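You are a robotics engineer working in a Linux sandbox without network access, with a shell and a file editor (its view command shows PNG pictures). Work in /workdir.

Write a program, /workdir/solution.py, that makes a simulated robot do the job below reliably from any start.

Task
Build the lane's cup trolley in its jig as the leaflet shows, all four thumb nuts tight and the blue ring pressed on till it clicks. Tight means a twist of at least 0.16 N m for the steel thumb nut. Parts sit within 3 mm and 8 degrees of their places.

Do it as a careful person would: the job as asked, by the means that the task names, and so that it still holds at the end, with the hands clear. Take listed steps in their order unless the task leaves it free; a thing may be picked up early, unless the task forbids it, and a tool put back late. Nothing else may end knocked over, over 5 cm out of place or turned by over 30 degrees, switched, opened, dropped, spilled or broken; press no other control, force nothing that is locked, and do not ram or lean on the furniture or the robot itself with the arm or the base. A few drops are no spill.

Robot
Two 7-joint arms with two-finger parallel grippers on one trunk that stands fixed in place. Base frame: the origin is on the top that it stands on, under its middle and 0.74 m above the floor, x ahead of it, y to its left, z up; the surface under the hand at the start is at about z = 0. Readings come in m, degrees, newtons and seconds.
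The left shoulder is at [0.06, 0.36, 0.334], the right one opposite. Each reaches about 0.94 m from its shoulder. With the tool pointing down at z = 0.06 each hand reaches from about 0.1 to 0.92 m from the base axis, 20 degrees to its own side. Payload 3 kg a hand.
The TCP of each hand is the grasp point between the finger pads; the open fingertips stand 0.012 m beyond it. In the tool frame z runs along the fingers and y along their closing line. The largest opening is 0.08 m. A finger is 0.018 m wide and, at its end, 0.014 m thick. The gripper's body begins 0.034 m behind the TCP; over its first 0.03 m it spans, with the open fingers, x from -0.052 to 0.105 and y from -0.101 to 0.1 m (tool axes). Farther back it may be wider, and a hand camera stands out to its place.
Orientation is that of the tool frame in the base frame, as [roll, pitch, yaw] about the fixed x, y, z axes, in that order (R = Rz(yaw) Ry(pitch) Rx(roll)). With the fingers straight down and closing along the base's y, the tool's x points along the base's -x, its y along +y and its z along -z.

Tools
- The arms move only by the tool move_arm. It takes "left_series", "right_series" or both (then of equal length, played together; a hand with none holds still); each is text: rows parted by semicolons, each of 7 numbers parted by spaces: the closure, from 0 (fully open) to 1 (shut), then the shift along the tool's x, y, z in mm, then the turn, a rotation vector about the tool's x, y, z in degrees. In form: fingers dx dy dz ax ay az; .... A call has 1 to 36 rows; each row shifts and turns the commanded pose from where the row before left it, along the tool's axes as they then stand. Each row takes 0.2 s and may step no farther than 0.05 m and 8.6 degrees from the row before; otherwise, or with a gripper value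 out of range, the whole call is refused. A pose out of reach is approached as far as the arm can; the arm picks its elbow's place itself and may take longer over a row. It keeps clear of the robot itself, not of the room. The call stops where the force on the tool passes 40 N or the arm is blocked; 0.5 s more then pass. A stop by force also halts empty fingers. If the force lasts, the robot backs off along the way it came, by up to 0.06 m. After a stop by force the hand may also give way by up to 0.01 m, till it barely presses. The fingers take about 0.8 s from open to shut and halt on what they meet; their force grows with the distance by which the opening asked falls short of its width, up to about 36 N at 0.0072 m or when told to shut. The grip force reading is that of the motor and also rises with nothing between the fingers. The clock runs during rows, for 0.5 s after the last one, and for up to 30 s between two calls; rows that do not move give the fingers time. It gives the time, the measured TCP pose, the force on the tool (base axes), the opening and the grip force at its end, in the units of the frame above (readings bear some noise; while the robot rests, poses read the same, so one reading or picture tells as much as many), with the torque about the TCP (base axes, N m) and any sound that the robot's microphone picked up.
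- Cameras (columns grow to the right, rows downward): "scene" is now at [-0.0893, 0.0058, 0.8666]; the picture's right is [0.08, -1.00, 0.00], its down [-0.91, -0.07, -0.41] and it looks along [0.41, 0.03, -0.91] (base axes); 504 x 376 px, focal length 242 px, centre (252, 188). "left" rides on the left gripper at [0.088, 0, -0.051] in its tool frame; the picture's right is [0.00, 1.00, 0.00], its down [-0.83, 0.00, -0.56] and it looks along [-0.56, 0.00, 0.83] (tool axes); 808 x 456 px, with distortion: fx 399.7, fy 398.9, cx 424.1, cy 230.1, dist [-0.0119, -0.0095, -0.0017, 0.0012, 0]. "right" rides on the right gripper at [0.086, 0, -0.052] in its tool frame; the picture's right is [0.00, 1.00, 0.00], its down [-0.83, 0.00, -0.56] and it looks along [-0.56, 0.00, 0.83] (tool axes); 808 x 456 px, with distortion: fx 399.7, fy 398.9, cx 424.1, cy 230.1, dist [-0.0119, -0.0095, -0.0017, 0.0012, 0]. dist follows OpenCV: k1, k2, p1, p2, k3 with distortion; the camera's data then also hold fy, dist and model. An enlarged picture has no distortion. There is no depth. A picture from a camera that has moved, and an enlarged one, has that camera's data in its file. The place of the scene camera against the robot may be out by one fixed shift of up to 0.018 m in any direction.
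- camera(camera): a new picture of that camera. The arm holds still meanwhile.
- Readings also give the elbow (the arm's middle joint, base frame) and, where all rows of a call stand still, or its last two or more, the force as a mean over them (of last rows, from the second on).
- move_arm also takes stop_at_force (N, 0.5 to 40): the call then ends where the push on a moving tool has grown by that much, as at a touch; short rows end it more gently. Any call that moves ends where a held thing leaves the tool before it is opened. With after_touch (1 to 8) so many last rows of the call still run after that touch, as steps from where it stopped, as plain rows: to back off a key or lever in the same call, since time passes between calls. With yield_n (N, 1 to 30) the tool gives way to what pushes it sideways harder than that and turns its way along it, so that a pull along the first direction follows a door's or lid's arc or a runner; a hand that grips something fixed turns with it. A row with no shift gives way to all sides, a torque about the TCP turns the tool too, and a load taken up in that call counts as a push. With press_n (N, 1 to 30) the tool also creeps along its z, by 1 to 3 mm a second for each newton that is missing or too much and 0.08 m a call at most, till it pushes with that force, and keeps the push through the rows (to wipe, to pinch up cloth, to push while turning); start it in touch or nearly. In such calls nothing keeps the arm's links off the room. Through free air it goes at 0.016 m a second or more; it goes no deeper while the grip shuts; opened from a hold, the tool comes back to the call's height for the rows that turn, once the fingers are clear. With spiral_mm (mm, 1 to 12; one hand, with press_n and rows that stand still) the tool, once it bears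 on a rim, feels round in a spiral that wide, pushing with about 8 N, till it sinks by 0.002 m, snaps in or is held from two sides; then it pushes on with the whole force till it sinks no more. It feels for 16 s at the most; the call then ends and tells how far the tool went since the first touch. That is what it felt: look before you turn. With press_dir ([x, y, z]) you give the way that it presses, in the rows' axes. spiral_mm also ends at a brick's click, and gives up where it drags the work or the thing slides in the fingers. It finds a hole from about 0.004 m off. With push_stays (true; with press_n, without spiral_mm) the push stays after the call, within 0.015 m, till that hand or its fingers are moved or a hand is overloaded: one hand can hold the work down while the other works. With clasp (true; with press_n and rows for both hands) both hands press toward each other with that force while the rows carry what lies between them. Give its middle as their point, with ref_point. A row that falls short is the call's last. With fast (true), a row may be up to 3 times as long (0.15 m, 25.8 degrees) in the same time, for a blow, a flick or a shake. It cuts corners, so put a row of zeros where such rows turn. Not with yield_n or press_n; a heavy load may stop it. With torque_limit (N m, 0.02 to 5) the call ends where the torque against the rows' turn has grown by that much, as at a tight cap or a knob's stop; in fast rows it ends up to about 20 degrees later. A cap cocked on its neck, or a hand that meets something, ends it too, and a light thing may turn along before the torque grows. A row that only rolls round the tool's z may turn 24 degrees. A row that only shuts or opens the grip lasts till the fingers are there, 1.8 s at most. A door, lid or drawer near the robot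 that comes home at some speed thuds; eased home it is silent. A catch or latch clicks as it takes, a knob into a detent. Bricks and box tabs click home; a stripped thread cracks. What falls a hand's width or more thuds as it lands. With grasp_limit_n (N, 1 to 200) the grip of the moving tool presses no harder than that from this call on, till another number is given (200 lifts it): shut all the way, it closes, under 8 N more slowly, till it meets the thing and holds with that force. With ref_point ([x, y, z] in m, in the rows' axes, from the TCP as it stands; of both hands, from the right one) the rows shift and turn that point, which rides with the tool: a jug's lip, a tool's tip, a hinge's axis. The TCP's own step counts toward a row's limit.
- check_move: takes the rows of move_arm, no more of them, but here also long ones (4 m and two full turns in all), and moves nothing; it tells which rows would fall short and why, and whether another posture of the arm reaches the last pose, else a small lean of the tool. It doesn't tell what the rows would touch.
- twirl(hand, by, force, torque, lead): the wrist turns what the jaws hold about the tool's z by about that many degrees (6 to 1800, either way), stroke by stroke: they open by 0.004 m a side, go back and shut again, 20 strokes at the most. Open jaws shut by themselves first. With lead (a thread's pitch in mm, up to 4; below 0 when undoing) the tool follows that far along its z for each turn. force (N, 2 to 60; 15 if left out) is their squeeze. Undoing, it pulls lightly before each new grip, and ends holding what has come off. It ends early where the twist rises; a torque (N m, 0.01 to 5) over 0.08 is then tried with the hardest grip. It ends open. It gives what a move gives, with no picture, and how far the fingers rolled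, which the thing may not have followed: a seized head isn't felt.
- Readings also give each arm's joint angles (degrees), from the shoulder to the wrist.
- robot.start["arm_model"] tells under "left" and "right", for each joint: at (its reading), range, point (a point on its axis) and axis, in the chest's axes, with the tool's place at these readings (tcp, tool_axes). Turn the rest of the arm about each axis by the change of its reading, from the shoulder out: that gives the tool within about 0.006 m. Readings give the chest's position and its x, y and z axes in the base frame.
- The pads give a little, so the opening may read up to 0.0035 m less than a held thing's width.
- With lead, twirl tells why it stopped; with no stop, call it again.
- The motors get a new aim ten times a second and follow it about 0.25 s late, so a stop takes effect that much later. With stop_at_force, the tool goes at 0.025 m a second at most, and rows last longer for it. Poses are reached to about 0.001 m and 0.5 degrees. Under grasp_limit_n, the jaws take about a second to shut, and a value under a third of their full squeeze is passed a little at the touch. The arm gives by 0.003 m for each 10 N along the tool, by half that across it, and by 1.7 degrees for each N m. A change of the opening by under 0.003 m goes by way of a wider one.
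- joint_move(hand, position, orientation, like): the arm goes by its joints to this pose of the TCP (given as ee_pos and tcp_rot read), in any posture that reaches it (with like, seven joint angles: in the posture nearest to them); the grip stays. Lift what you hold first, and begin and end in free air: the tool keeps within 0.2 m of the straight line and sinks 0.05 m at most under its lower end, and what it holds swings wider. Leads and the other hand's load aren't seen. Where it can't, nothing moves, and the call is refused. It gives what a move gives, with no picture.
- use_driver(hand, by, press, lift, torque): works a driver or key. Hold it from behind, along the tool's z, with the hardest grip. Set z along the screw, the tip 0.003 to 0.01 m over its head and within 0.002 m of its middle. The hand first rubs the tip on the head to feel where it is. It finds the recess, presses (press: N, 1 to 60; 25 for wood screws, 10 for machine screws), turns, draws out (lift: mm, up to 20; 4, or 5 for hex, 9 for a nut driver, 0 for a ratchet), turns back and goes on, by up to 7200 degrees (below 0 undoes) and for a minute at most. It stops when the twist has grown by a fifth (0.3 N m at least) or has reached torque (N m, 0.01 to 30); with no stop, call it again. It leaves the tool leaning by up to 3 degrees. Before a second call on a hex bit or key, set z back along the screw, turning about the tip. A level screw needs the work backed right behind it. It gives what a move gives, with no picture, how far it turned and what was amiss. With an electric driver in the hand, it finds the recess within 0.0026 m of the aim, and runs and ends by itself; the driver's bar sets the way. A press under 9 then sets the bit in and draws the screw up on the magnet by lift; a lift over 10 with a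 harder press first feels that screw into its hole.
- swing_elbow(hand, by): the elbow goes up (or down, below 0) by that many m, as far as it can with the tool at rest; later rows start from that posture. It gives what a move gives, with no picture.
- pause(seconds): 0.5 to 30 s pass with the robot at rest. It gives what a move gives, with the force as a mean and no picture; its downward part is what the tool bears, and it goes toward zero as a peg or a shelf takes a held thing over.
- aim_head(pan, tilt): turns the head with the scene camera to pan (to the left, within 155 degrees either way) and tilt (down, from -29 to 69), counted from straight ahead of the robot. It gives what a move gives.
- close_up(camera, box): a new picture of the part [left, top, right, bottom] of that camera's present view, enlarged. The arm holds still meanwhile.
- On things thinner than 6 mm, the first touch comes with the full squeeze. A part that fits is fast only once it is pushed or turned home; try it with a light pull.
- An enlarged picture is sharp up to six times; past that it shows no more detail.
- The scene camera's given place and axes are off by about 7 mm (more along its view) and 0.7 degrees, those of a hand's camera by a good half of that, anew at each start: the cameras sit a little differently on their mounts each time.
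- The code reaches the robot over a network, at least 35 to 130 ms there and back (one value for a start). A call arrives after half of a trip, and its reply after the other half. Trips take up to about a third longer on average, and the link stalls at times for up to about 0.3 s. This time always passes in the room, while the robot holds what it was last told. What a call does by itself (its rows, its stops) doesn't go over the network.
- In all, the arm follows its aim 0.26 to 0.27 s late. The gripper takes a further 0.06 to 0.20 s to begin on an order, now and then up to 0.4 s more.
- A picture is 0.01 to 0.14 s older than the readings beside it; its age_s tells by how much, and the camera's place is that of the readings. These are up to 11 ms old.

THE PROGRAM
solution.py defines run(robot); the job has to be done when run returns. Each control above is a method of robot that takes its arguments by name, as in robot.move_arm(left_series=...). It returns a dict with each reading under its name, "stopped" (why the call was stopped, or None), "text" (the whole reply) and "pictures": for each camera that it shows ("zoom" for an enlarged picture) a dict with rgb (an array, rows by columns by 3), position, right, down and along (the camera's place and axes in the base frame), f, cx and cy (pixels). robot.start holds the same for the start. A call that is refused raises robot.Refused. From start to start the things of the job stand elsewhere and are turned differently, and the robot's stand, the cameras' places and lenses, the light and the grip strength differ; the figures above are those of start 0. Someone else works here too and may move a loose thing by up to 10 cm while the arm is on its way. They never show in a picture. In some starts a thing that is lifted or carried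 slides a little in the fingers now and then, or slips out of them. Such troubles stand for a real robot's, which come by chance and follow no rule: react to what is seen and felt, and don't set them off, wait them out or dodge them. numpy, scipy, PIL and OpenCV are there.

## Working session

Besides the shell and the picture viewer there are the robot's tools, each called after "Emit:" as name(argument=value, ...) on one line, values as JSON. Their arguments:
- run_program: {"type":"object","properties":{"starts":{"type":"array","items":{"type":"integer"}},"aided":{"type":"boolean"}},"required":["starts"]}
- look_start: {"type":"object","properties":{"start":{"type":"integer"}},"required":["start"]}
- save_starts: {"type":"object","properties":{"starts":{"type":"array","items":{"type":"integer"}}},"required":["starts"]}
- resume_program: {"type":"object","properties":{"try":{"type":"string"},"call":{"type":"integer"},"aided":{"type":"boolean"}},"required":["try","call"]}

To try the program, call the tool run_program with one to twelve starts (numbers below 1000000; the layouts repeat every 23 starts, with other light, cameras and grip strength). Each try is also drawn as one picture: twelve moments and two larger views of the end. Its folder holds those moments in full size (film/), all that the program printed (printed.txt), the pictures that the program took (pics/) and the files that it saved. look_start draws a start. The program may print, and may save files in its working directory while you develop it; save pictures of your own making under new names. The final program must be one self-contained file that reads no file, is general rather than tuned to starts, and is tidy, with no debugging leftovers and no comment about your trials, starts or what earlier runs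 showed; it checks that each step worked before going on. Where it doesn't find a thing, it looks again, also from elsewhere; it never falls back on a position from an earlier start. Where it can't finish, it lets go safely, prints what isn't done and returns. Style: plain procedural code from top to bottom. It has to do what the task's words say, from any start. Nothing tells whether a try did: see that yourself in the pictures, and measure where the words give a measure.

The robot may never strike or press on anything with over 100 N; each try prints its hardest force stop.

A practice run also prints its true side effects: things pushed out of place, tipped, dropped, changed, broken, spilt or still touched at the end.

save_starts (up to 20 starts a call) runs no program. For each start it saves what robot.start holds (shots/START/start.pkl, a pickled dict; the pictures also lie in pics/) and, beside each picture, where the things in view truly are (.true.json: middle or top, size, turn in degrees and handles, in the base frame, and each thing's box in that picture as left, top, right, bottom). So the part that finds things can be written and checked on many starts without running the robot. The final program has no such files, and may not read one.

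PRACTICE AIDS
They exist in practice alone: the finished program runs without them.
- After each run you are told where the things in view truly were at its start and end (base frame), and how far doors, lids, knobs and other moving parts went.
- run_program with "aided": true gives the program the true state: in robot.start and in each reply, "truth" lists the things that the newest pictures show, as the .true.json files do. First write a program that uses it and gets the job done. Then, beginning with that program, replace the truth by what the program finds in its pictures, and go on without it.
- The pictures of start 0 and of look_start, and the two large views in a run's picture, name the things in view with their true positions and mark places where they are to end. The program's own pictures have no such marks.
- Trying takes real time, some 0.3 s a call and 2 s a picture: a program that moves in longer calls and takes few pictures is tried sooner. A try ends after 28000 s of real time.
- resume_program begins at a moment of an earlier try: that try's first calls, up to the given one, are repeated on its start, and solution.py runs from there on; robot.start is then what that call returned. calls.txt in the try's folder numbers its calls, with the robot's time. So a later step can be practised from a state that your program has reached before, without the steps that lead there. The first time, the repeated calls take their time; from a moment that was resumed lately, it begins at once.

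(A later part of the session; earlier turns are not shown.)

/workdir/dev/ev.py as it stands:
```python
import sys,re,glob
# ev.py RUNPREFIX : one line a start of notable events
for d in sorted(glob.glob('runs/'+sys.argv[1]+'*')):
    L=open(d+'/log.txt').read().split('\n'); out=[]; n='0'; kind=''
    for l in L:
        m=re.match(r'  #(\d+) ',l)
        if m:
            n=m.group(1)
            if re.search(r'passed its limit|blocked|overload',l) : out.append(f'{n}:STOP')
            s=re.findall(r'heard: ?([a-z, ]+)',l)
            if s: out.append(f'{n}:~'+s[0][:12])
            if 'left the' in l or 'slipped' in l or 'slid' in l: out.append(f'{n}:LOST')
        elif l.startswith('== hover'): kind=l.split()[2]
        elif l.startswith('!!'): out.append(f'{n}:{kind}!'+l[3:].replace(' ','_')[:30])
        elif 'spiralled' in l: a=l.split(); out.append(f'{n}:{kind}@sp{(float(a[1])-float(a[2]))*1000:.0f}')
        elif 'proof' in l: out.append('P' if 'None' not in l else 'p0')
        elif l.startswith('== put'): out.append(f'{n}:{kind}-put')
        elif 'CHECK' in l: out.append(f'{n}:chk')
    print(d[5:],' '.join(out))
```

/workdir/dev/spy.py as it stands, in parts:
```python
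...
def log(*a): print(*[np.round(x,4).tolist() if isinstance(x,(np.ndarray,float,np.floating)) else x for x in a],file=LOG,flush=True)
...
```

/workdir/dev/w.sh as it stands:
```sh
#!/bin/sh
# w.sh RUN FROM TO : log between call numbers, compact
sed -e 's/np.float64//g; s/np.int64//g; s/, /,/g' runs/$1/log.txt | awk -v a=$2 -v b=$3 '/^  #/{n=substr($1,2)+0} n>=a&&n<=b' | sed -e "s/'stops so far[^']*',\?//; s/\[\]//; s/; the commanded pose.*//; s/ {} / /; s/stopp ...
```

Emit:
run_program(starts=[0,6,14,15,16,17,18,19,20,21,22,25], aided=true)

```text
start 0: the program ran to its end; ended at 924 s after 551 calls; force stops 0; side effects: none; picture: runs/030_start0/film.png
truly, at the start (base frame, m): brass bush middle [0.585, 0.338, 0.013], turned -147.0 degrees; guide wheel middle [0.514, 0.218, 0.007], turned 15.0 degrees; guide wheel middle [0.286, 0.39, 0.007], turned -33.0 degrees; brass bush middle [0.595, 0.255, 0.013], turned -30.0 degrees; guide wheel middle [0.389, 0.324, 0.007], turned -100.0 degrees; guide wheel middle [0.555, 0.398, 0.007], turned -110.0 degrees; belt clamp middle [0.489, 0.301, 0.008], turned 120.0 degrees; sensor tag middle [0.509, 0.127, 0.01], turned -87.0 degrees; trolley deck middle [0.303, -0.076, 0.018], turned -115.0 degrees; steel thumb nut middle [0.075, 0.105, 0.007], turned -80.0 degrees; steel thumb nut middle [0.196, 0.062, 0.007], turned 2.0 degrees; steel thumb nut middle [0.262, 0.033, 0.007], turned -58.0 degrees; cup ring middle [0.198, 0.277, 0.011], turned 103.0 degrees; leaflet middle [0.572, -0.077, 0.133], turned -135.0 degrees; trolley chassis middle [0.368, 0.127, 0.034], turned -135.0 degrees
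truly, at the end (base frame, m): brass bush middle [0.307, 0.108, 0.029], turned 156.0 degrees; guide wheel middle [0.348, 0.067, 0.029], turned -46.0 degrees; guide wheel middle [0.307, 0.108, 0.029], turned -48.0 degrees; brass bush middle [0.428, 0.146, 0.029], turned -43.0 degrees; guide wheel middle [0.387, 0.188, 0.029], turned -114.0 degrees; guide wheel middle [0.428, 0.146, 0.029], turned -110.0 degrees; belt clamp middle [0.374, 0.12, 0.024], turned 45.0 degrees; sensor tag middle [0.351, 0.144, 0.026], turned -71.0 degrees; trolley deck middle [0.368, 0.126, 0.049], turned -135.0 degrees; steel thumb nut middle [0.387, 0.187, 0.054], turned 62.0 degrees; steel thumb nut middle [0.349, 0.067, 0.054], turned 23.0 degrees; steel thumb nut middle [0.308, 0.108, 0.054], turned 41.0 degrees; steel thumb nut middle [0.428, 0.146, 0.054], turned -50.0 degrees; cup ring middle [0.368, 0.126, 0.058], turned 103.0 degrees
The trolley is built.

start 6: the program ran to its end; ended at 884 s after 506 calls; force stops 0; side effects: none; picture: runs/030_start6/film.png
truly, at the start (base frame, m): guide wheel middle [0.477, 0.031, 0.007], turned -138.0 degrees; brass bush middle [0.632, 0.47, 0.013], turned 137.0 degrees; guide wheel middle [0.406, 0.334, 0.007], turned 120.0 degrees; brass bush middle [0.586, 0.266, 0.013], turned 97.0 degrees; guide wheel middle [0.43, 0.067, 0.007], turned -103.0 degrees; brass bush middle [0.302, 0.251, 0.013], turned 44.0 degrees; guide wheel middle [0.687, 0.21, 0.007], turned -10.0 degrees; belt clamp middle [0.516, 0.077, 0.008], turned 21.0 degrees; sensor tag middle [0.289, 0.184, 0.01], turned -90.0 degrees; trolley deck middle [0.317, -0.091, 0.018], turned 57.0 degrees; cup ring middle [0.175, 0.016, 0.011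], turned 131.0 degrees; leaflet middle [0.565, -0.086, 0.133], turned -134.0 degrees; trolley chassis middle [0.368, 0.127, 0.034], turned -135.0 degrees
truly, at the end (base frame, m): guide wheel middle [0.428, 0.146, 0.029], turned -108.0 degrees; brass bush middle [0.387, 0.188, 0.029], turned 92.0 degrees; guide wheel middle [0.387, 0.188, 0.029], turned 105.0 degrees; brass bush middle [0.348, 0.067, 0.029], turned 67.0 degrees; guide wheel middle [0.348, 0.067, 0.029], turned -134.0 degrees; brass bush middle [0.428, 0.146, 0.029], turned 20.0 degrees; guide wheel middle [0.308, 0.109, 0.029], turned -54.0 degrees; belt clamp middle [0.374, 0.12, 0.024], turned 45.0 degrees; sensor tag middle [0.351, 0.144, 0.026], turned -105.0 degrees; trolley deck middle [0.368, 0.127, 0.049], turned 45.0 degrees; steel thumb nut middle [0.308, 0.109, 0.054], turned -61.0 degrees; steel thumb nut middle [0.428, 0.146, 0.054], turned -71.0 degrees; steel thumb nut middle [0.387, 0.188, 0.054], turned -83.0 degrees; steel thumb nut middle [0.348, 0.068, 0.054], turned 85.0 degrees; cup ring middle [0.368, 0.127, 0.058], turned 176.0 degrees
The trolley is built.

start 14: the program ran to its end; ended at 910 s after 529 calls; force stops 0; side effects: none; picture: runs/030_start14/film.png
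truly, at the start (base frame, m): guide wheel middle [0.181, 0.179, 0.007], turned -2.0 degrees; guide wheel middle [0.503, 0.216, 0.007], turned -139.0 degrees; guide wheel middle [0.267, 0.215, 0.007], turned -84.0 degrees; brass bush middle [0.578, 0.319, 0.013], turned -158.0 degrees; guide wheel middle [0.52, 0.105, 0.007], turned 129.0 degrees; belt clamp middle [0.663, 0.402, 0.008], turned -56.0 degrees; sensor tag middle [0.549, 0.283, 0.01], turned 91.0 degrees; trolley deck middle [0.288, -0.085, 0.018], turned 34.0 degrees; steel thumb nut middle [0.23, 0.001, 0.007], turned -153.0 degrees; steel thumb nut middle [0.176, 0.276, 0.007], turned -149.0 degrees; steel thumb nut middle [0.179, -0.075, 0.007], turned 41.0 degrees; steel thumb nut middle [0.154, 0.046, 0.007], turned -49.0 degrees; cup ring middle [0.067, -0.112, 0.011], turned 171.0 degrees; leaflet middle [0.572, -0.077, 0.133], turned -135.0 degrees; trolley chassis middle [0.368, 0.127, 0.034], turned -135.0 degrees
truly, at the end (base frame, m): guide wheel middle [0.349, 0.066, 0.029], turned -29.0 degrees; guide wheel middle [0.387, 0.187, 0.029], turned -155.0 degrees; guide wheel middle [0.428, 0.146, 0.029], turned -143.0 degrees; brass bush middle [0.428, 0.146, 0.029], turned 172.0 degrees; guide wheel middle [0.308, 0.108, 0.029], turned 130.0 degrees; belt clamp middle [0.375, 0.12, 0.024], turned -135.0 degrees; sensor tag middle [0.351, 0.144, 0.026], turned -14.0 degrees; trolley deck middle [0.368, 0.126, 0.049], turned 45.0 degrees; steel thumb nut middle [0.349, 0.067, 0.054], turned 155.0 degrees; steel thumb nut middle [0.308, 0.108, 0.054], turned 32.0 degrees; steel thumb nut middle [0.428, 0.146, 0.054], turned 122.0 degrees; steel thumb nut middle [0.386, 0.187, 0.054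], turned 110.0 degrees; cup ring middle [0.368, 0.126, 0.058], turned -84.0 degrees
The trolley is built.

start 15: the program ran to its end; ended at 862 s after 491 calls; force stops 0; side effects: none; picture: runs/030_start15/film.png
truly, at the start (base frame, m): guide wheel middle [0.601, 0.262, 0.007], turned -89.0 degrees; brass bush middle [0.523, 0.306, 0.013], turned 5.0 degrees; guide wheel middle [0.487, 0.051, 0.007], turned 41.0 degrees; guide wheel middle [0.568, 0.152, 0.007], turned 45.0 degrees; brass bush middle [0.507, 0.147, 0.013], turned -56.0 degrees; guide wheel middle [0.341, 0.314, 0.007], turned 113.0 degrees; belt clamp middle [0.392, 0.428, 0.008], turned 56.0 degrees; sensor tag middle [0.656, 0.236, 0.01], turned -124.0 degrees; trolley deck middle [0.223, 0.228, 0.008], turned -48.0 degrees; steel thumb nut middle [0.108, -0.025, 0.007], turned -178.0 degrees; steel thumb nut middle [0.45, -0.011, 0.007], turned 77.0 degrees; cup ring middle [0.314, -0.12, 0.011], turned 34.0 degrees; leaflet middle [0.572, -0.077, 0.133], turned -135.0 degrees; trolley chassis middle [0.368, 0.127, 0.034], turned -135.0 degrees
truly, at the end (base frame, m): guide wheel middle [0.349, 0.067, 0.029], turned -148.0 degrees; brass bush middle [0.428, 0.145, 0.029], turned -25.0 degrees; guide wheel middle [0.308, 0.108, 0.029], turned 27.0 degrees; guide wheel middle [0.388, 0.187, 0.029], turned 45.0 degrees; brass bush middle [0.348, 0.067, 0.029], turned -86.0 degrees; guide wheel middle [0.428, 0.145, 0.029], turned 65.0 degrees; sensor tag middle [0.351, 0.144, 0.026], turned -63.0 degrees; trolley deck middle [0.367, 0.127, 0.049], turned -135.0 degrees; steel thumb nut middle [0.308, 0.108, 0.054], turned 76.0 degrees; steel thumb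 nut middle [0.387, 0.187, 0.054], turned 154.0 degrees; steel thumb nut middle [0.428, 0.146, 0.054], turned -137.0 degrees; steel thumb nut middle [0.348, 0.067, 0.054], turned -15.0 degrees; cup ring middle [0.367, 0.127, 0.058], turned 81.0 degrees
The trolley is built.

start 16: the program ran to its end; ended at 848 s after 478 calls; force stops 0; side effects: none; picture: runs/030_start16/film.png
truly, at the start (base frame, m): brass bush middle [0.669, 0.319, 0.013], turned -49.0 degrees; guide wheel middle [0.272, 0.205, 0.007], turned -123.0 degrees; brass bush middle [0.557, 0.332, 0.013], turned -26.0 degrees; guide wheel middle [0.332, 0.394, 0.007], turned 54.0 degrees; guide wheel middle [0.549, 0.442, 0.007], turned 169.0 degrees; guide wheel middle [0.488, 0.236, 0.007], turned 51.0 degrees; belt clamp middle [0.556, 0.156, 0.008], turned 11.0 degrees; sensor tag middle [0.451, 0.329, 0.01], turned -53.0 degrees; trolley deck middle [0.458, 0.058, 0.012], turned -122.0 degrees; cup ring middle [0.14, 0.053, 0.011], turned -180.0 degrees; leaflet middle [0.572, -0.077, 0.133], turned -135.0 degrees; trolley chassis middle [0.368, 0.127, 0.034], turned -135.0 degrees
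truly, at the end (base frame, m): brass bush middle [0.348, 0.067, 0.029], turned -109.0 degrees; guide wheel middle [0.427, 0.146, 0.029], turned -108.0 degrees; brass bush middle [0.428, 0.146, 0.029], turned -41.0 degrees; guide wheel middle [0.306, 0.109, 0.029], turned -37.0 degrees; guide wheel middle [0.387, 0.187, 0.029], turned 139.0 degrees; guide wheel middle [0.348, 0.067, 0.029], turned 50.0 degrees; belt clamp middle [0.374, 0.12, 0.024], turned 45.0 degrees; sensor tag middle [0.35, 0.144, 0.026], turned -83.0 degrees; trolley deck middle [0.367, 0.128, 0.049], turned -135.0 degrees; steel thumb nut middle [0.427, 0.146, 0.054], turned -12.0 degrees; steel thumb nut middle [0.348, 0.067, 0.054], turned 77.0 degrees; steel thumb nut middle [0.307, 0.108, 0.054], turned -12.0 degrees; steel thumb nut middle [0.386, 0.187, 0.054], turned 170.0 degrees; cup ring middle [0.367, 0.128, 0.058], turned -180.0 degrees
The trolley is built.

start 17: the program ran to its end; ended at 863 s after 501 calls; force stops 0; side effects: none; picture: runs/030_start17/film.png
truly, at the start (base frame, m): brass bush middle [0.507, 0.258, 0.013], turned 171.0 degrees; guide wheel middle [0.542, 0.362, 0.007], turned 119.0 degrees; brass bush middle [0.668, 0.254, 0.013], turned -89.0 degrees; guide wheel middle [0.642, 0.324, 0.007], turned -23.0 degrees; brass bush middle [0.448, 0.283, 0.013], turned 9.0 degrees; guide wheel middle [0.539, 0.156, 0.007], turned -76.0 degrees; brass bush middle [0.425, 0.349, 0.013], turned -39.0 degrees; guide wheel middle [0.308, 0.242, 0.007], turned 3.0 degrees; belt clamp middle [0.592, 0.252, 0.008], turned -177.0 degrees; sensor tag middle [0.348, 0.274, 0.01], turned 173.0 degrees; trolley deck middle [0.318, -0.027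, 0.014], turned -43.0 degrees; steel thumb nut middle [0.498, 0.053, 0.007], turned 159.0 degrees; cup ring middle [0.103, -0.137, 0.011], turned 144.0 degrees; leaflet middle [0.577, -0.079, 0.133], turned -134.0 degrees; trolley chassis middle [0.368, 0.127, 0.034], turned -135.0 degrees
truly, at the end (base frame, m): brass bush middle [0.348, 0.067, 0.029], turned 142.0 degrees; guide wheel middle [0.348, 0.067, 0.029], turned 44.0 degrees; brass bush middle [0.308, 0.108, 0.029], turned -114.0 degrees; guide wheel middle [0.427, 0.146, 0.029], turned -52.0 degrees; brass bush middle [0.428, 0.146, 0.029], turned -22.0 degrees; guide wheel middle [0.387, 0.187, 0.029], turned -92.0 degrees; brass bush middle [0.387, 0.188, 0.029], turned -70.0 degrees; guide wheel middle [0.307, 0.109, 0.029], turned 3.0 degrees; belt clamp middle [0.374, 0.12, 0.024], turned -135.0 degrees; sensor tag middle [0.35, 0.144, 0.026], turned -157.0 degrees; trolley deck middle [0.368, 0.127, 0.049], turned 45.0 degrees; steel thumb nut middle [0.308, 0.108, 0.054], turned -143.0 degrees; steel thumb nut middle [0.428, 0.146, 0.054], turned -52.0 degrees; steel thumb nut middle [0.387, 0.187, 0.054], turned 7.0 degrees; steel thumb nut middle [0.348, 0.067, 0.054], turned -55.0 degrees; cup ring middle [0.368, 0.127, 0.058], turned -156.0 degrees
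The trolley is built.

start 18: the program ran to its end; ended at 919 s after 536 calls; force stops 0; side effects: none; picture: runs/030_start18/film.png
truly, at the start (base frame, m): brass bush middle [0.538, 0.287, 0.013], turned 92.0 degrees; guide wheel middle [0.505, 0.096, 0.007], turned 109.0 degrees; brass bush middle [0.547, 0.353, 0.013], turned -7.0 degrees; guide wheel middle [0.596, 0.208, 0.007], turned 166.0 degrees; guide wheel middle [0.37, 0.285, 0.007], turned -1.0 degrees; brass bush middle [0.553, 0.139, 0.013], turned 147.0 degrees; guide wheel middle [0.498, 0.177, 0.007], turned 146.0 degrees; belt clamp middle [0.536, 0.43, 0.008], turned -71.0 degrees; sensor tag middle [0.453, 0.342, 0.01], turned -155.0 degrees; trolley deck middle [0.25, -0.075, 0.018], turned -20.0 degrees; steel thumb nut middle [0.464, 0.002, 0.007], turned -44.0 degrees; cup ring middle [0.11, 0.069, 0.011], turned 143.0 degrees; leaflet middle [0.558, -0.093, 0.133], turned -137.0 degrees; trolley chassis middle [0.368, 0.127, 0.034], turned -135.0 degrees
truly, at the end (base frame, m): brass bush middle [0.428, 0.146, 0.029], turned 76.0 degrees; guide wheel middle [0.428, 0.147, 0.029], turned 139.0 degrees; brass bush middle [0.349, 0.067, 0.029], turned -51.0 degrees; guide wheel middle [0.387, 0.187, 0.029], turned 151.0 degrees; guide wheel middle [0.308, 0.108, 0.029], turned -31.0 degrees; brass bush middle [0.308, 0.108, 0.029], turned 134.0 degrees; guide wheel middle [0.349, 0.068, 0.029], turned 130.0 degrees; belt clamp middle [0.375, 0.12, 0.024], turned -135.0 degrees; sensor tag middle [0.351, 0.144, 0.026], turned -124.0 degrees; trolley deck middle [0.368, 0.128, 0.049], turned 45.0 degrees; steel thumb nut middle [0.308, 0.108, 0.054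], turned 151.0 degrees; steel thumb nut middle [0.428, 0.146, 0.054], turned 91.0 degrees; steel thumb nut middle [0.387, 0.187, 0.054], turned 29.0 degrees; steel thumb nut middle [0.349, 0.067, 0.054], turned -47.0 degrees; cup ring middle [0.368, 0.128, 0.058], turned 83.0 degrees
The trolley is built.

start 19: the program ran to its end; ended at 947 s after 527 calls; force stops 0; side effects: none; picture: runs/030_start19/film.png
truly, at the start (base frame, m): guide wheel middle [0.635, 0.297, 0.007], turned -63.0 degrees; brass bush middle [0.578, 0.179, 0.013], turned 122.0 degrees; guide wheel middle [0.459, 0.099, 0.007], turned 20.0 degrees; guide wheel middle [0.539, 0.329, 0.007], turned -148.0 degrees; guide wheel middle [0.568, 0.407, 0.007], turned 145.0 degrees; belt clamp middle [0.411, 0.313, 0.008], turned -105.0 degrees; sensor tag middle [0.485, 0.277, 0.01], turned -66.0 degrees; trolley deck middle [0.299, -0.087, 0.018], turned -105.0 degrees; steel thumb nut middle [0.481, 0.041, 0.007], turned 46.0 degrees; cup ring middle [0.073, 0.185, 0.011], turned 31.0 degrees; leaflet middle [0.608, -0.047, 0.133], turned -135.0 degrees; trolley chassis middle [0.368, 0.127, 0.034], turned -135.0 degrees
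truly, at the end (base frame, m): guide wheel middle [0.307, 0.108, 0.029], turned -107.0 degrees; brass bush middle [0.428, 0.145, 0.029], turned 121.0 degrees; guide wheel middle [0.427, 0.145, 0.029], turned 48.0 degrees; guide wheel middle [0.348, 0.066, 0.029], turned 153.0 degrees; guide wheel middle [0.387, 0.187, 0.029], turned 99.0 degrees; belt clamp middle [0.374, 0.12, 0.024], turned -135.0 degrees; sensor tag middle [0.35, 0.144, 0.026], turned -21.0 degrees; trolley deck middle [0.368, 0.127, 0.049], turned 44.0 degrees; steel thumb nut middle [0.307, 0.108, 0.054], turned -23.0 degrees; steel thumb nut middle [0.387, 0.187, 0.054], turned 74.0 degrees; steel thumb nut middle [0.428, 0.146, 0.054], turned 114.0 degrees; steel thumb nut middle [0.348, 0.067, 0.054], turned 160.0 degrees; cup ring middle [0.368, 0.127, 0.058], turned -14.0 degrees
The trolley is built.

start 20: the program ran to its end; ended at 845 s after 478 calls; force stops 0; side effects: none; picture: runs/030_start20/film.png
truly, at the start (base frame, m): guide wheel middle [0.431, 0.269, 0.007], turned -12.0 degrees; guide wheel middle [0.723, 0.215, 0.007], turned -127.0 degrees; brass bush middle [0.539, 0.346, 0.013], turned -175.0 degrees; guide wheel middle [0.524, 0.204, 0.007], turned -154.0 degrees; brass bush middle [0.55, 0.146, 0.013], turned 54.0 degrees; guide wheel middle [0.399, 0.004, 0.007], turned 92.0 degrees; belt clamp middle [0.652, 0.268, 0.008], turned 30.0 degrees; sensor tag middle [0.506, 0.135, 0.01], turned 100.0 degrees; trolley deck middle [0.154, -0.151, 0.008], turned -55.0 degrees; steel thumb nut middle [0.359, -0.062, 0.007], turned 178.0 degrees; steel thumb nut middle [0.225, 0.08, 0.007], turned -160.0 degrees; steel thumb nut middle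 [0.249, -0.011, 0.007], turned 162.0 degrees; steel thumb nut middle [0.25, 0.2, 0.007], turned -78.0 degrees; cup ring middle [0.105, 0.062, 0.011], turned -65.0 degrees; leaflet middle [0.596, -0.039, 0.133], turned -136.0 degrees; trolley chassis middle [0.368, 0.127, 0.034], turned -135.0 degrees
truly, at the end (base frame, m): guide wheel middle [0.388, 0.188, 0.029], turned -14.0 degrees; guide wheel middle [0.308, 0.108, 0.029], turned -171.0 degrees; brass bush middle [0.349, 0.067, 0.029], turned 142.0 degrees; guide wheel middle [0.349, 0.067, 0.029], turned 163.0 degrees; brass bush middle [0.429, 0.146, 0.029], turned 54.0 degrees; guide wheel middle [0.428, 0.147, 0.029], turned 121.0 degrees; belt clamp middle [0.375, 0.121, 0.024], turned 45.0 degrees; sensor tag middle [0.351, 0.145, 0.026], turned 117.0 degrees; trolley deck middle [0.368, 0.127, 0.049], turned 45.0 degrees; steel thumb nut middle [0.308, 0.109, 0.054], turned 3.0 degrees; steel thumb nut middle [0.349, 0.068, 0.054], turned 132.0 degrees; steel thumb nut middle [0.428, 0.147, 0.054], turned 5.0 degrees; steel thumb nut middle [0.387, 0.188, 0.054], turned -67.0 degrees; cup ring middle [0.368, 0.127, 0.058], turned -50.0 degrees
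The trolley is built.

start 21: the program ran to its end; ended at 892 s after 514 calls; force stops 0; side effects: none; picture: runs/030_start21/film.png
truly, at the start (base frame, m): brass bush middle [0.492, 0.218, 0.013], turned 68.0 degrees; guide wheel middle [0.582, 0.14, 0.007], turned -65.0 degrees; guide wheel middle [0.484, 0.293, 0.007], turned 20.0 degrees; guide wheel middle [0.388, 0.28, 0.007], turned -34.0 degrees; guide wheel middle [0.41, 0.05, 0.007], turned -132.0 degrees; belt clamp middle [0.59, 0.242, 0.008], turned 77.0 degrees; trolley deck middle [0.326, -0.096, 0.015], turned 38.0 degrees; cup ring middle [0.194, 0.226, 0.011], turned -46.0 degrees; leaflet middle [0.593, -0.067, 0.133], turned -135.0 degrees
truly, at the end (base frame, m): brass bush middle [0.272, 0.072, 0.029], turned 38.0 degrees; guide wheel middle [0.272, 0.072, 0.029], turned -93.0 degrees; guide wheel middle [0.392, 0.112, 0.029], turned -9.0 degrees; guide wheel middle [0.313, 0.032, 0.029], turned -79.0 degrees; belt clamp middle [0.339, 0.085, 0.024], turned 45.0 degrees; trolley deck middle [0.332, 0.092, 0.049], turned 45.0 degrees; steel thumb nut middle [0.273, 0.072, 0.054], turned 66.0 degrees; steel thumb nut middle [0.314, 0.031, 0.054], turned 36.0 degrees; steel thumb nut middle [0.393, 0.111, 0.054], turned -149.0 degrees; steel thumb nut middle [0.352, 0.152, 0.054], turned 161.0 degrees; cup ring middle [0.332, 0.092, 0.058], turned -23.0 degrees
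The trolley is built.

start 22: the program ran to its end; ended at 730 s after 497 calls; force stops 0; side effects: none; picture: runs/030_start22/film.png
truly, at the start (base frame, m): guide wheel middle [0.282, 0.308, 0.007], turned 67.0 degrees; guide wheel middle [0.428, 0.327, 0.007], turned 111.0 degrees; brass bush middle [0.53, 0.221, 0.013], turned -164.0 degrees; guide wheel middle [0.435, 0.028, 0.007], turned 150.0 degrees; brass bush middle [0.494, 0.101, 0.013], turned 88.0 degrees; guide wheel middle [0.323, 0.41, 0.007], turned 128.0 degrees; belt clamp middle [0.613, 0.251, 0.008], turned 115.0 degrees; sensor tag middle [0.534, 0.17, 0.01], turned -97.0 degrees; trolley deck middle [0.189, -0.069, 0.014], turned -70.0 degrees; steel thumb nut middle [0.198, 0.084, 0.007], turned 136.0 degrees; cup ring middle [0.065, -0.128, 0.011], turned 25.0 degrees; leaflet middle [0.557, -0.073, 0.133], turned -139.0 degrees; trolley chassis middle [0.368, 0.127, 0.034], turned -135.0 degrees
truly, at the end (base frame, m): guide wheel middle [0.427, 0.147, 0.029], turned 97.0 degrees; brass bush middle [0.428, 0.146, 0.029], turned -179.0 degrees; guide wheel middle [0.307, 0.109, 0.029], turned 135.0 degrees; brass bush middle [0.348, 0.068, 0.029], turned 88.0 degrees; guide wheel middle [0.348, 0.068, 0.029], turned 50.0 degrees; belt clamp middle [0.375, 0.121, 0.024], turned 45.0 degrees; sensor tag middle [0.351, 0.145, 0.026], turned -97.0 degrees; trolley deck middle [0.368, 0.128, 0.049], turned 44.0 degrees; steel thumb nut middle [0.38, -0.038, 0.007], turned -129.0 degrees; steel thumb nut middle [0.348, 0.067, 0.054], turned 135.0 degrees; steel thumb nut middle [0.428, 0.146, 0.054], turned -76.0 degrees; steel thumb nut middle [0.398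, 0.001, 0.007], turned -90.0 degrees; cup ring middle [0.065, -0.128, 0.011], turned 25.0 degrees
Stopped: the nut won't go in
Not done: nut, nut, ring

start 25: the program ran to its end; ended at 1228 s after 681 calls; force stops 0; side effects: none; picture: runs/030_start25/film.png
truly, at the start (base frame, m): brass bush middle [0.554, 0.263, 0.013], turned -8.0 degrees; guide wheel middle [0.497, 0.206, 0.007], turned 178.0 degrees; guide wheel middle [0.381, 0.337, 0.007], turned -175.0 degrees; guide wheel middle [0.443, 0.019, 0.007], turned -160.0 degrees; brass bush middle [0.456, 0.263, 0.013], turned 10.0 degrees; guide wheel middle [0.312, 0.258, 0.007], turned 17.0 degrees; belt clamp middle [0.715, 0.198, 0.008], turned -79.0 degrees; sensor tag middle [0.625, 0.212, 0.01], turned 165.0 degrees; trolley deck middle [0.216, -0.019, 0.013], turned -146.0 degrees; steel thumb nut middle [0.398, 0.053, 0.007], turned -121.0 degrees; cup ring middle [0.086, -0.125, 0.011], turned 62.0 degrees; leaflet middle [0.558, -0.085, 0.133], turned -137.0 degrees; trolley chassis middle [0.368, 0.127, 0.034], turned -135.0 degrees
truly, at the end (base frame, m): brass bush middle [0.428, 0.146, 0.029], turned -36.0 degrees; guide wheel middle [0.349, 0.067, 0.029], turned -168.0 degrees; guide wheel middle [0.388, 0.187, 0.029], turned 155.0 degrees; guide wheel middle [0.428, 0.147, 0.029], turned -130.0 degrees; brass bush middle [0.349, 0.068, 0.029], turned 112.0 degrees; guide wheel middle [0.308, 0.109, 0.029], turned 17.0 degrees; belt clamp middle [0.375, 0.121, 0.024], turned -135.0 degrees; sensor tag middle [0.351, 0.144, 0.026], turned -150.0 degrees; trolley deck middle [0.368, 0.127, 0.049], turned -135.0 degrees; steel thumb nut middle [0.308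, 0.109, 0.054], turned -18.0 degrees; steel thumb nut middle [0.428, 0.147, 0.054], turned 18.0 degrees; steel thumb nut middle [0.387, 0.188, 0.054], turned 141.0 degrees; steel thumb nut middle [0.349, 0.068, 0.054], turned 168.0 degrees; cup ring middle [0.368, 0.127, 0.058], turned 172.0 degrees
The trolley is built.
```

```bash
cd /workdir; python3 dev/ev.py 030; grep -h "in place" runs/030*/log.txt | awk '{k=$3; v=$4; if(!(k in m)||v<m[k])m[k]=v} END{for(k in m)print k,m[k]}'; grep -h "^jig fit" runs/030_start21/log.txt | cut -c1-170
```

```text
030_start0 92:bush@sp0 104:bush!grip_failed_None 106:bush!miss_bush_left 153:bush!miss_bush_None 273:wheel-put 317:deck@sp1 336:nut@sp0 P P 424:nut-put 447:nut@sp1 P P 535:~snap
030_start14 213:LOST 213:wheel!dropped 296:deck@sp1 P 357:nut@sp0 P P 441:nut-put 441:nut-put 441:nut-put 441:nut-put 441:nut-put 441:nut-put 441:nut-put 443:nut-put P 511:~snap
030_start15 171:wheel@sp-0 258:deck@sp1 277:nut@sp-0 P P P 408:nut-put P 474:~snap
030_start16 44:clamp!grip_failed_None 46:clamp!miss_clamp_left 50:clamp!miss_clamp_None 271:deck@sp1 290:nut@sp-0 P P P P 463:~snap
030_start17 269:deck@sp1 P P 370:nut-put P P 485:~snap
030_start18 264:deck@sp1 277:nut-put 301:nut@sp-0 P 343:nut-put P P 449:nut-put P 521:~snap 521:ring@sp0
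030_start19 146:bush-put 263:deck@sp1 P 335:nut-put P 398:nut-put 421:nut@sp0 P P 512:~snap
030_start20 260:nut@sp-0 P 303:nut@sp0 P 343:nut-put 366:nut@sp0 P P 462:~snap
030_start21 54:clamp@sp-0 75:tag@sp-1 243:wheel@sp-0 P P 369:nut-put 392:nut@sp-0 P 434:nut-put P 501:~snap
030_start22 190:wheel-put P P 378:nut-put 393:nut-put 408:nut-put 423:nut-put 438:nut-put 453:nut-put 468:nut-put 483:nut-put
030_start25 103:LOST 103:bush!dropped 132:bush-put 157:bush-put 357:nut@sp-1 P 397:~thud 397:LOST 397:nut!dropped 425:nut-put P P 548:nut-put 548:nut-put 548:nut-put 548:nut-put 548:nut-put 548:nut-put 548:nut-put 548:nut-put 548:nut-put 548:nut-put 548:nut-put 548:nut-put 550:nut-put P 626:LOST 626:ring!dropped 661:~snap
030_start6 101:bush!grip_failed_None 103:bush!miss_bush_right 149:bush!miss_bush_None 158:bush-put 159:bush-put P 344:nut@sp-0 P 384:nut-put 405:nut@sp1 P P 488:~snap
tag 0.7444
wheel 0.5287
ring 0.418
bush 0.7638
clamp 0.717
jig fit [-3.7541, 0.1905, -5.1678, -3.6556, 3.4696, 1.1845, 331.9801, 91.5755, -2355.929, 0.0074, -0.0008, 2.6273] -134.8343 0.8679 4
jig fit [0.5598, -3.7778, -2.5671, -1.4193, 3.3836, 5.9593, 330.9563, 92.2296, -2354.8184, -0.0339, 0.0099, 1.4876] -134.8359 0.904 4
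```

```bash
cd /workdir; python3 - <<'E'
import glob,collections,re
D=collections.defaultdict(list)
for f in sorted(glob.glob('runs/030*/log.txt')):
    for l in open(f):
        if l.startswith('== over'): k=l.split()[2]
        if 'lowered' in l: a=l.split(); D[k].append(round((float(a[1])-float(a[2]))*1000,1))
for k in D: print(k,sorted(D[k]))
E
grep -A3 "^== put\|^== hover nut" runs/030_start22/log.txt | grep "^==" | sed -n 3,12p | cut -c1-150;  sh dev/w.sh 030_start16 268 273; sh dev/w.sh 030_start16 286 294
```

```text
clamp [-0.3, -0.3, -0.2, -0.1, -0.1, 0.0, 0.0, 0.1, 0.2, 0.3, 0.3, 13.8]
tag [-0.5, -0.3, -0.2, -0.1, -0.1, 0.0, 0.0, 0.1, 0.1, 0.1, 0.3, 5.8]
bush [-0.8, -0.6, -0.5, -0.5, -0.5, -0.3, -0.3, -0.3, -0.3, -0.3, -0.3, -0.2, -0.2, -0.2, -0.2, -0.2, -0.1, -0.1, -0.1, -0.1, -0.1, -0.1, -0.1, -0.1, -0.1, -0.1, -0.1, -0.1, 0.0, 0.0, 0.0, 0.0, 0.0, 0.0, 0.0, 0.0, 0.1, 0.1, 0.1, 0.1, 0.1, 0.2, 0.2, 0.2, 0.3, 0.3, 0.4, 41.1]
wheel [-1.0, -0.7, -0.6, -0.5, -0.4, -0.4, -0.3, -0.3, -0.3, -0.2, -0.2, -0.2, -0.2, -0.2, -0.1, -0.1, -0.1, -0.1, -0.1, -0.1, -0.1, -0.1, -0.1, -0.1, -0.1, 0.0, 0.0, 0.0, 0.0, 0.0, 0.1, 0.1, 0.1, 0.1, 0.1, 0.1, 0.1, 0.1, 0.2, 0.2, 0.2, 0.2, 0.3, 0.3, 0.3, 0.5, 19.3, 19.8]
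deck [0.7, 0.9, 1.0, 1.0, 1.3, 2.3, 5.4, 16.3, 17.2, 17.7, 17.9, 18.5]
nut [-0.5, -0.4, -0.4, -0.4, -0.3, -0.3, -0.2, -0.1, -0.1, 0.0, 0.0, 0.0, 0.0, 0.1, 0.1, 0.1, 0.1, 0.1, 0.1, 0.1, 0.1, 0.1, 0.1, 0.1, 0.2, 0.2, 0.3, 0.3, 0.3, 0.4, 0.4, 0.5, 2.4, 3.3, 3.4, 3.6, 3.9, 4.1, 4.1, 4.3, 4.6, 4.8, 5.3, 5.3, 5.7, 6.3]
ring [-0.1, -0.1, -0.1, 0.0, 0.1, 0.1, 0.1, 0.2, 0.3, 3.4, 6.5]
== hover nut [0.2756, 0.0113, 0.0] left 24 1.0803
== hover nut [0.1972, 0.0854, 0.0] left 8 0.0
== hover nut [0.1125, 0.0793, 0.0] right 112 0.0
== put down [0.398, 0.0, 0.0] 7 0.1
== hover nut [0.398, 0.0, 0.0] right 104 8.1378
== put down [0.398, 0.0, 0.0] 6 0.2
== hover nut [0.398, 0.0, 0.0] right 48 8.2958
== put down [0.398, 0.0, 0.0] 6 0.2
== hover nut [0.398, 0.0, 0.0] right 48 8.2958
== put down [0.398, 0.0, 0.0] 6 0.0
  #268 m 374.3 l [0.3672,0.1281,0.0824] [180.0,-0.1,105.0] F [0.6,0.5,-1.6] T -0.01 w 0.0505 40.8 
  #269 m 375.1 l [0.3672,0.127,0.0822] [180.0,-0.1,105.0] F [0.4,-0.3,-0.8] T -0.01 w 0.0505 40.2 
  #270 m 376.3 l [0.3673,0.1274,0.0774] [180.0,-0.1,105.0] F [-0.7,-0.5,-0.6] T 0.02 w 0.0505 40.9 {'stop_at_force': 6} ["stop 3 (left) F changed by as much as was asked
   lowered 0.0583 0.042
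  #271 m 382.3 l [0.3667,0.1287,0.062] [179.6,0.5,104.9] F [1.0,-0.2,0.2] T -0.1 w 0.0505 40.3 {'press_n': 10,'spiral_mm': 4,'press_dir': [-0.004225283251978321,-0.0006474020174106986,0.9999
   spiralled 0.0429 0.042
  #272 m 383.7 l [0.3666,0.1289,0.0618] [179.6,0.5,104.9] F [-1.0,-0.1,0.7] T 0.02 w 0.0594 0.0 
  #273 m 385.1 l [0.3665,0.1297,0.1252] [179.6,0.5,104.9] F [-1.0,1.1,0.3] T 0.0 w 0.0594 0.0 
  #286 m 405.2 l [0.4272,0.1468,0.0771] [180.0,0.1,-125.2] F [-0.4,0.2,0.1] T 0.0 w 0.0211 41.7 
  #287 m 406.0 l [0.4281,0.1466,0.0784] [179.9,0.1,-124.7] F [-0.6,0.3,-0.5] T 0.01 w 0.0211 40.4 
  #288 m 406.9 l [0.4281,0.1466,0.0782] [180.0,0.1,-125.2] F [-0.6,-0.4,-0.4] T 0.0 w 0.0211 41.3 
  #289 m 408.2 l [0.4284,0.1464,0.0728] [180.0,0.1,-125.2] F [-0.3,0.1,0.4] T 0.0 w 0.0211 41.4 {'stop_at_force': 6} ["stop 4 (left) F changed by as much as was asked
   lowered 0.0576 0.0528
  #290 m 421.0 l [0.4275,0.1458,0.0676] [179.9,0.2,-126.7] F [-2.1,-0.2,0.7] T -0.03 w 0.0212 41.2 {'press_n': 10,'spiral_mm': 4,'press_dir': [-0.001745328365898309,-0.0034906460986588493,0.
   spiralled 0.0524 0.0528
  #291 m 422.1 l [0.4275,0.1458,0.0675] [179.9,0.2,-126.7] F [-0.5,0.5,0.2] T -0.01 w 0.0311 0.1 
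  #292 m 422.9 l [0.4283,0.1475,0.0674] [179.9,0.2,-126.7] F [-0.2,0.0,0.3] T 0.0 w 0.0311 0.0 
  #293 m 427.2 l [0.427,0.1474,0.0679] [-180.0,-0.4,-30.8] F [-0.2,-0.5,0.2] T -0.04 w 0.0217 12.3 {'torque_limit': 0.07} 
  #294 m 431.4 l [0.4278,0.1472,0.0666] [-179.9,0.2,-126.7] F [-0.5,0.8,0.6] T 0.02 w 0.0306 0.1 
```

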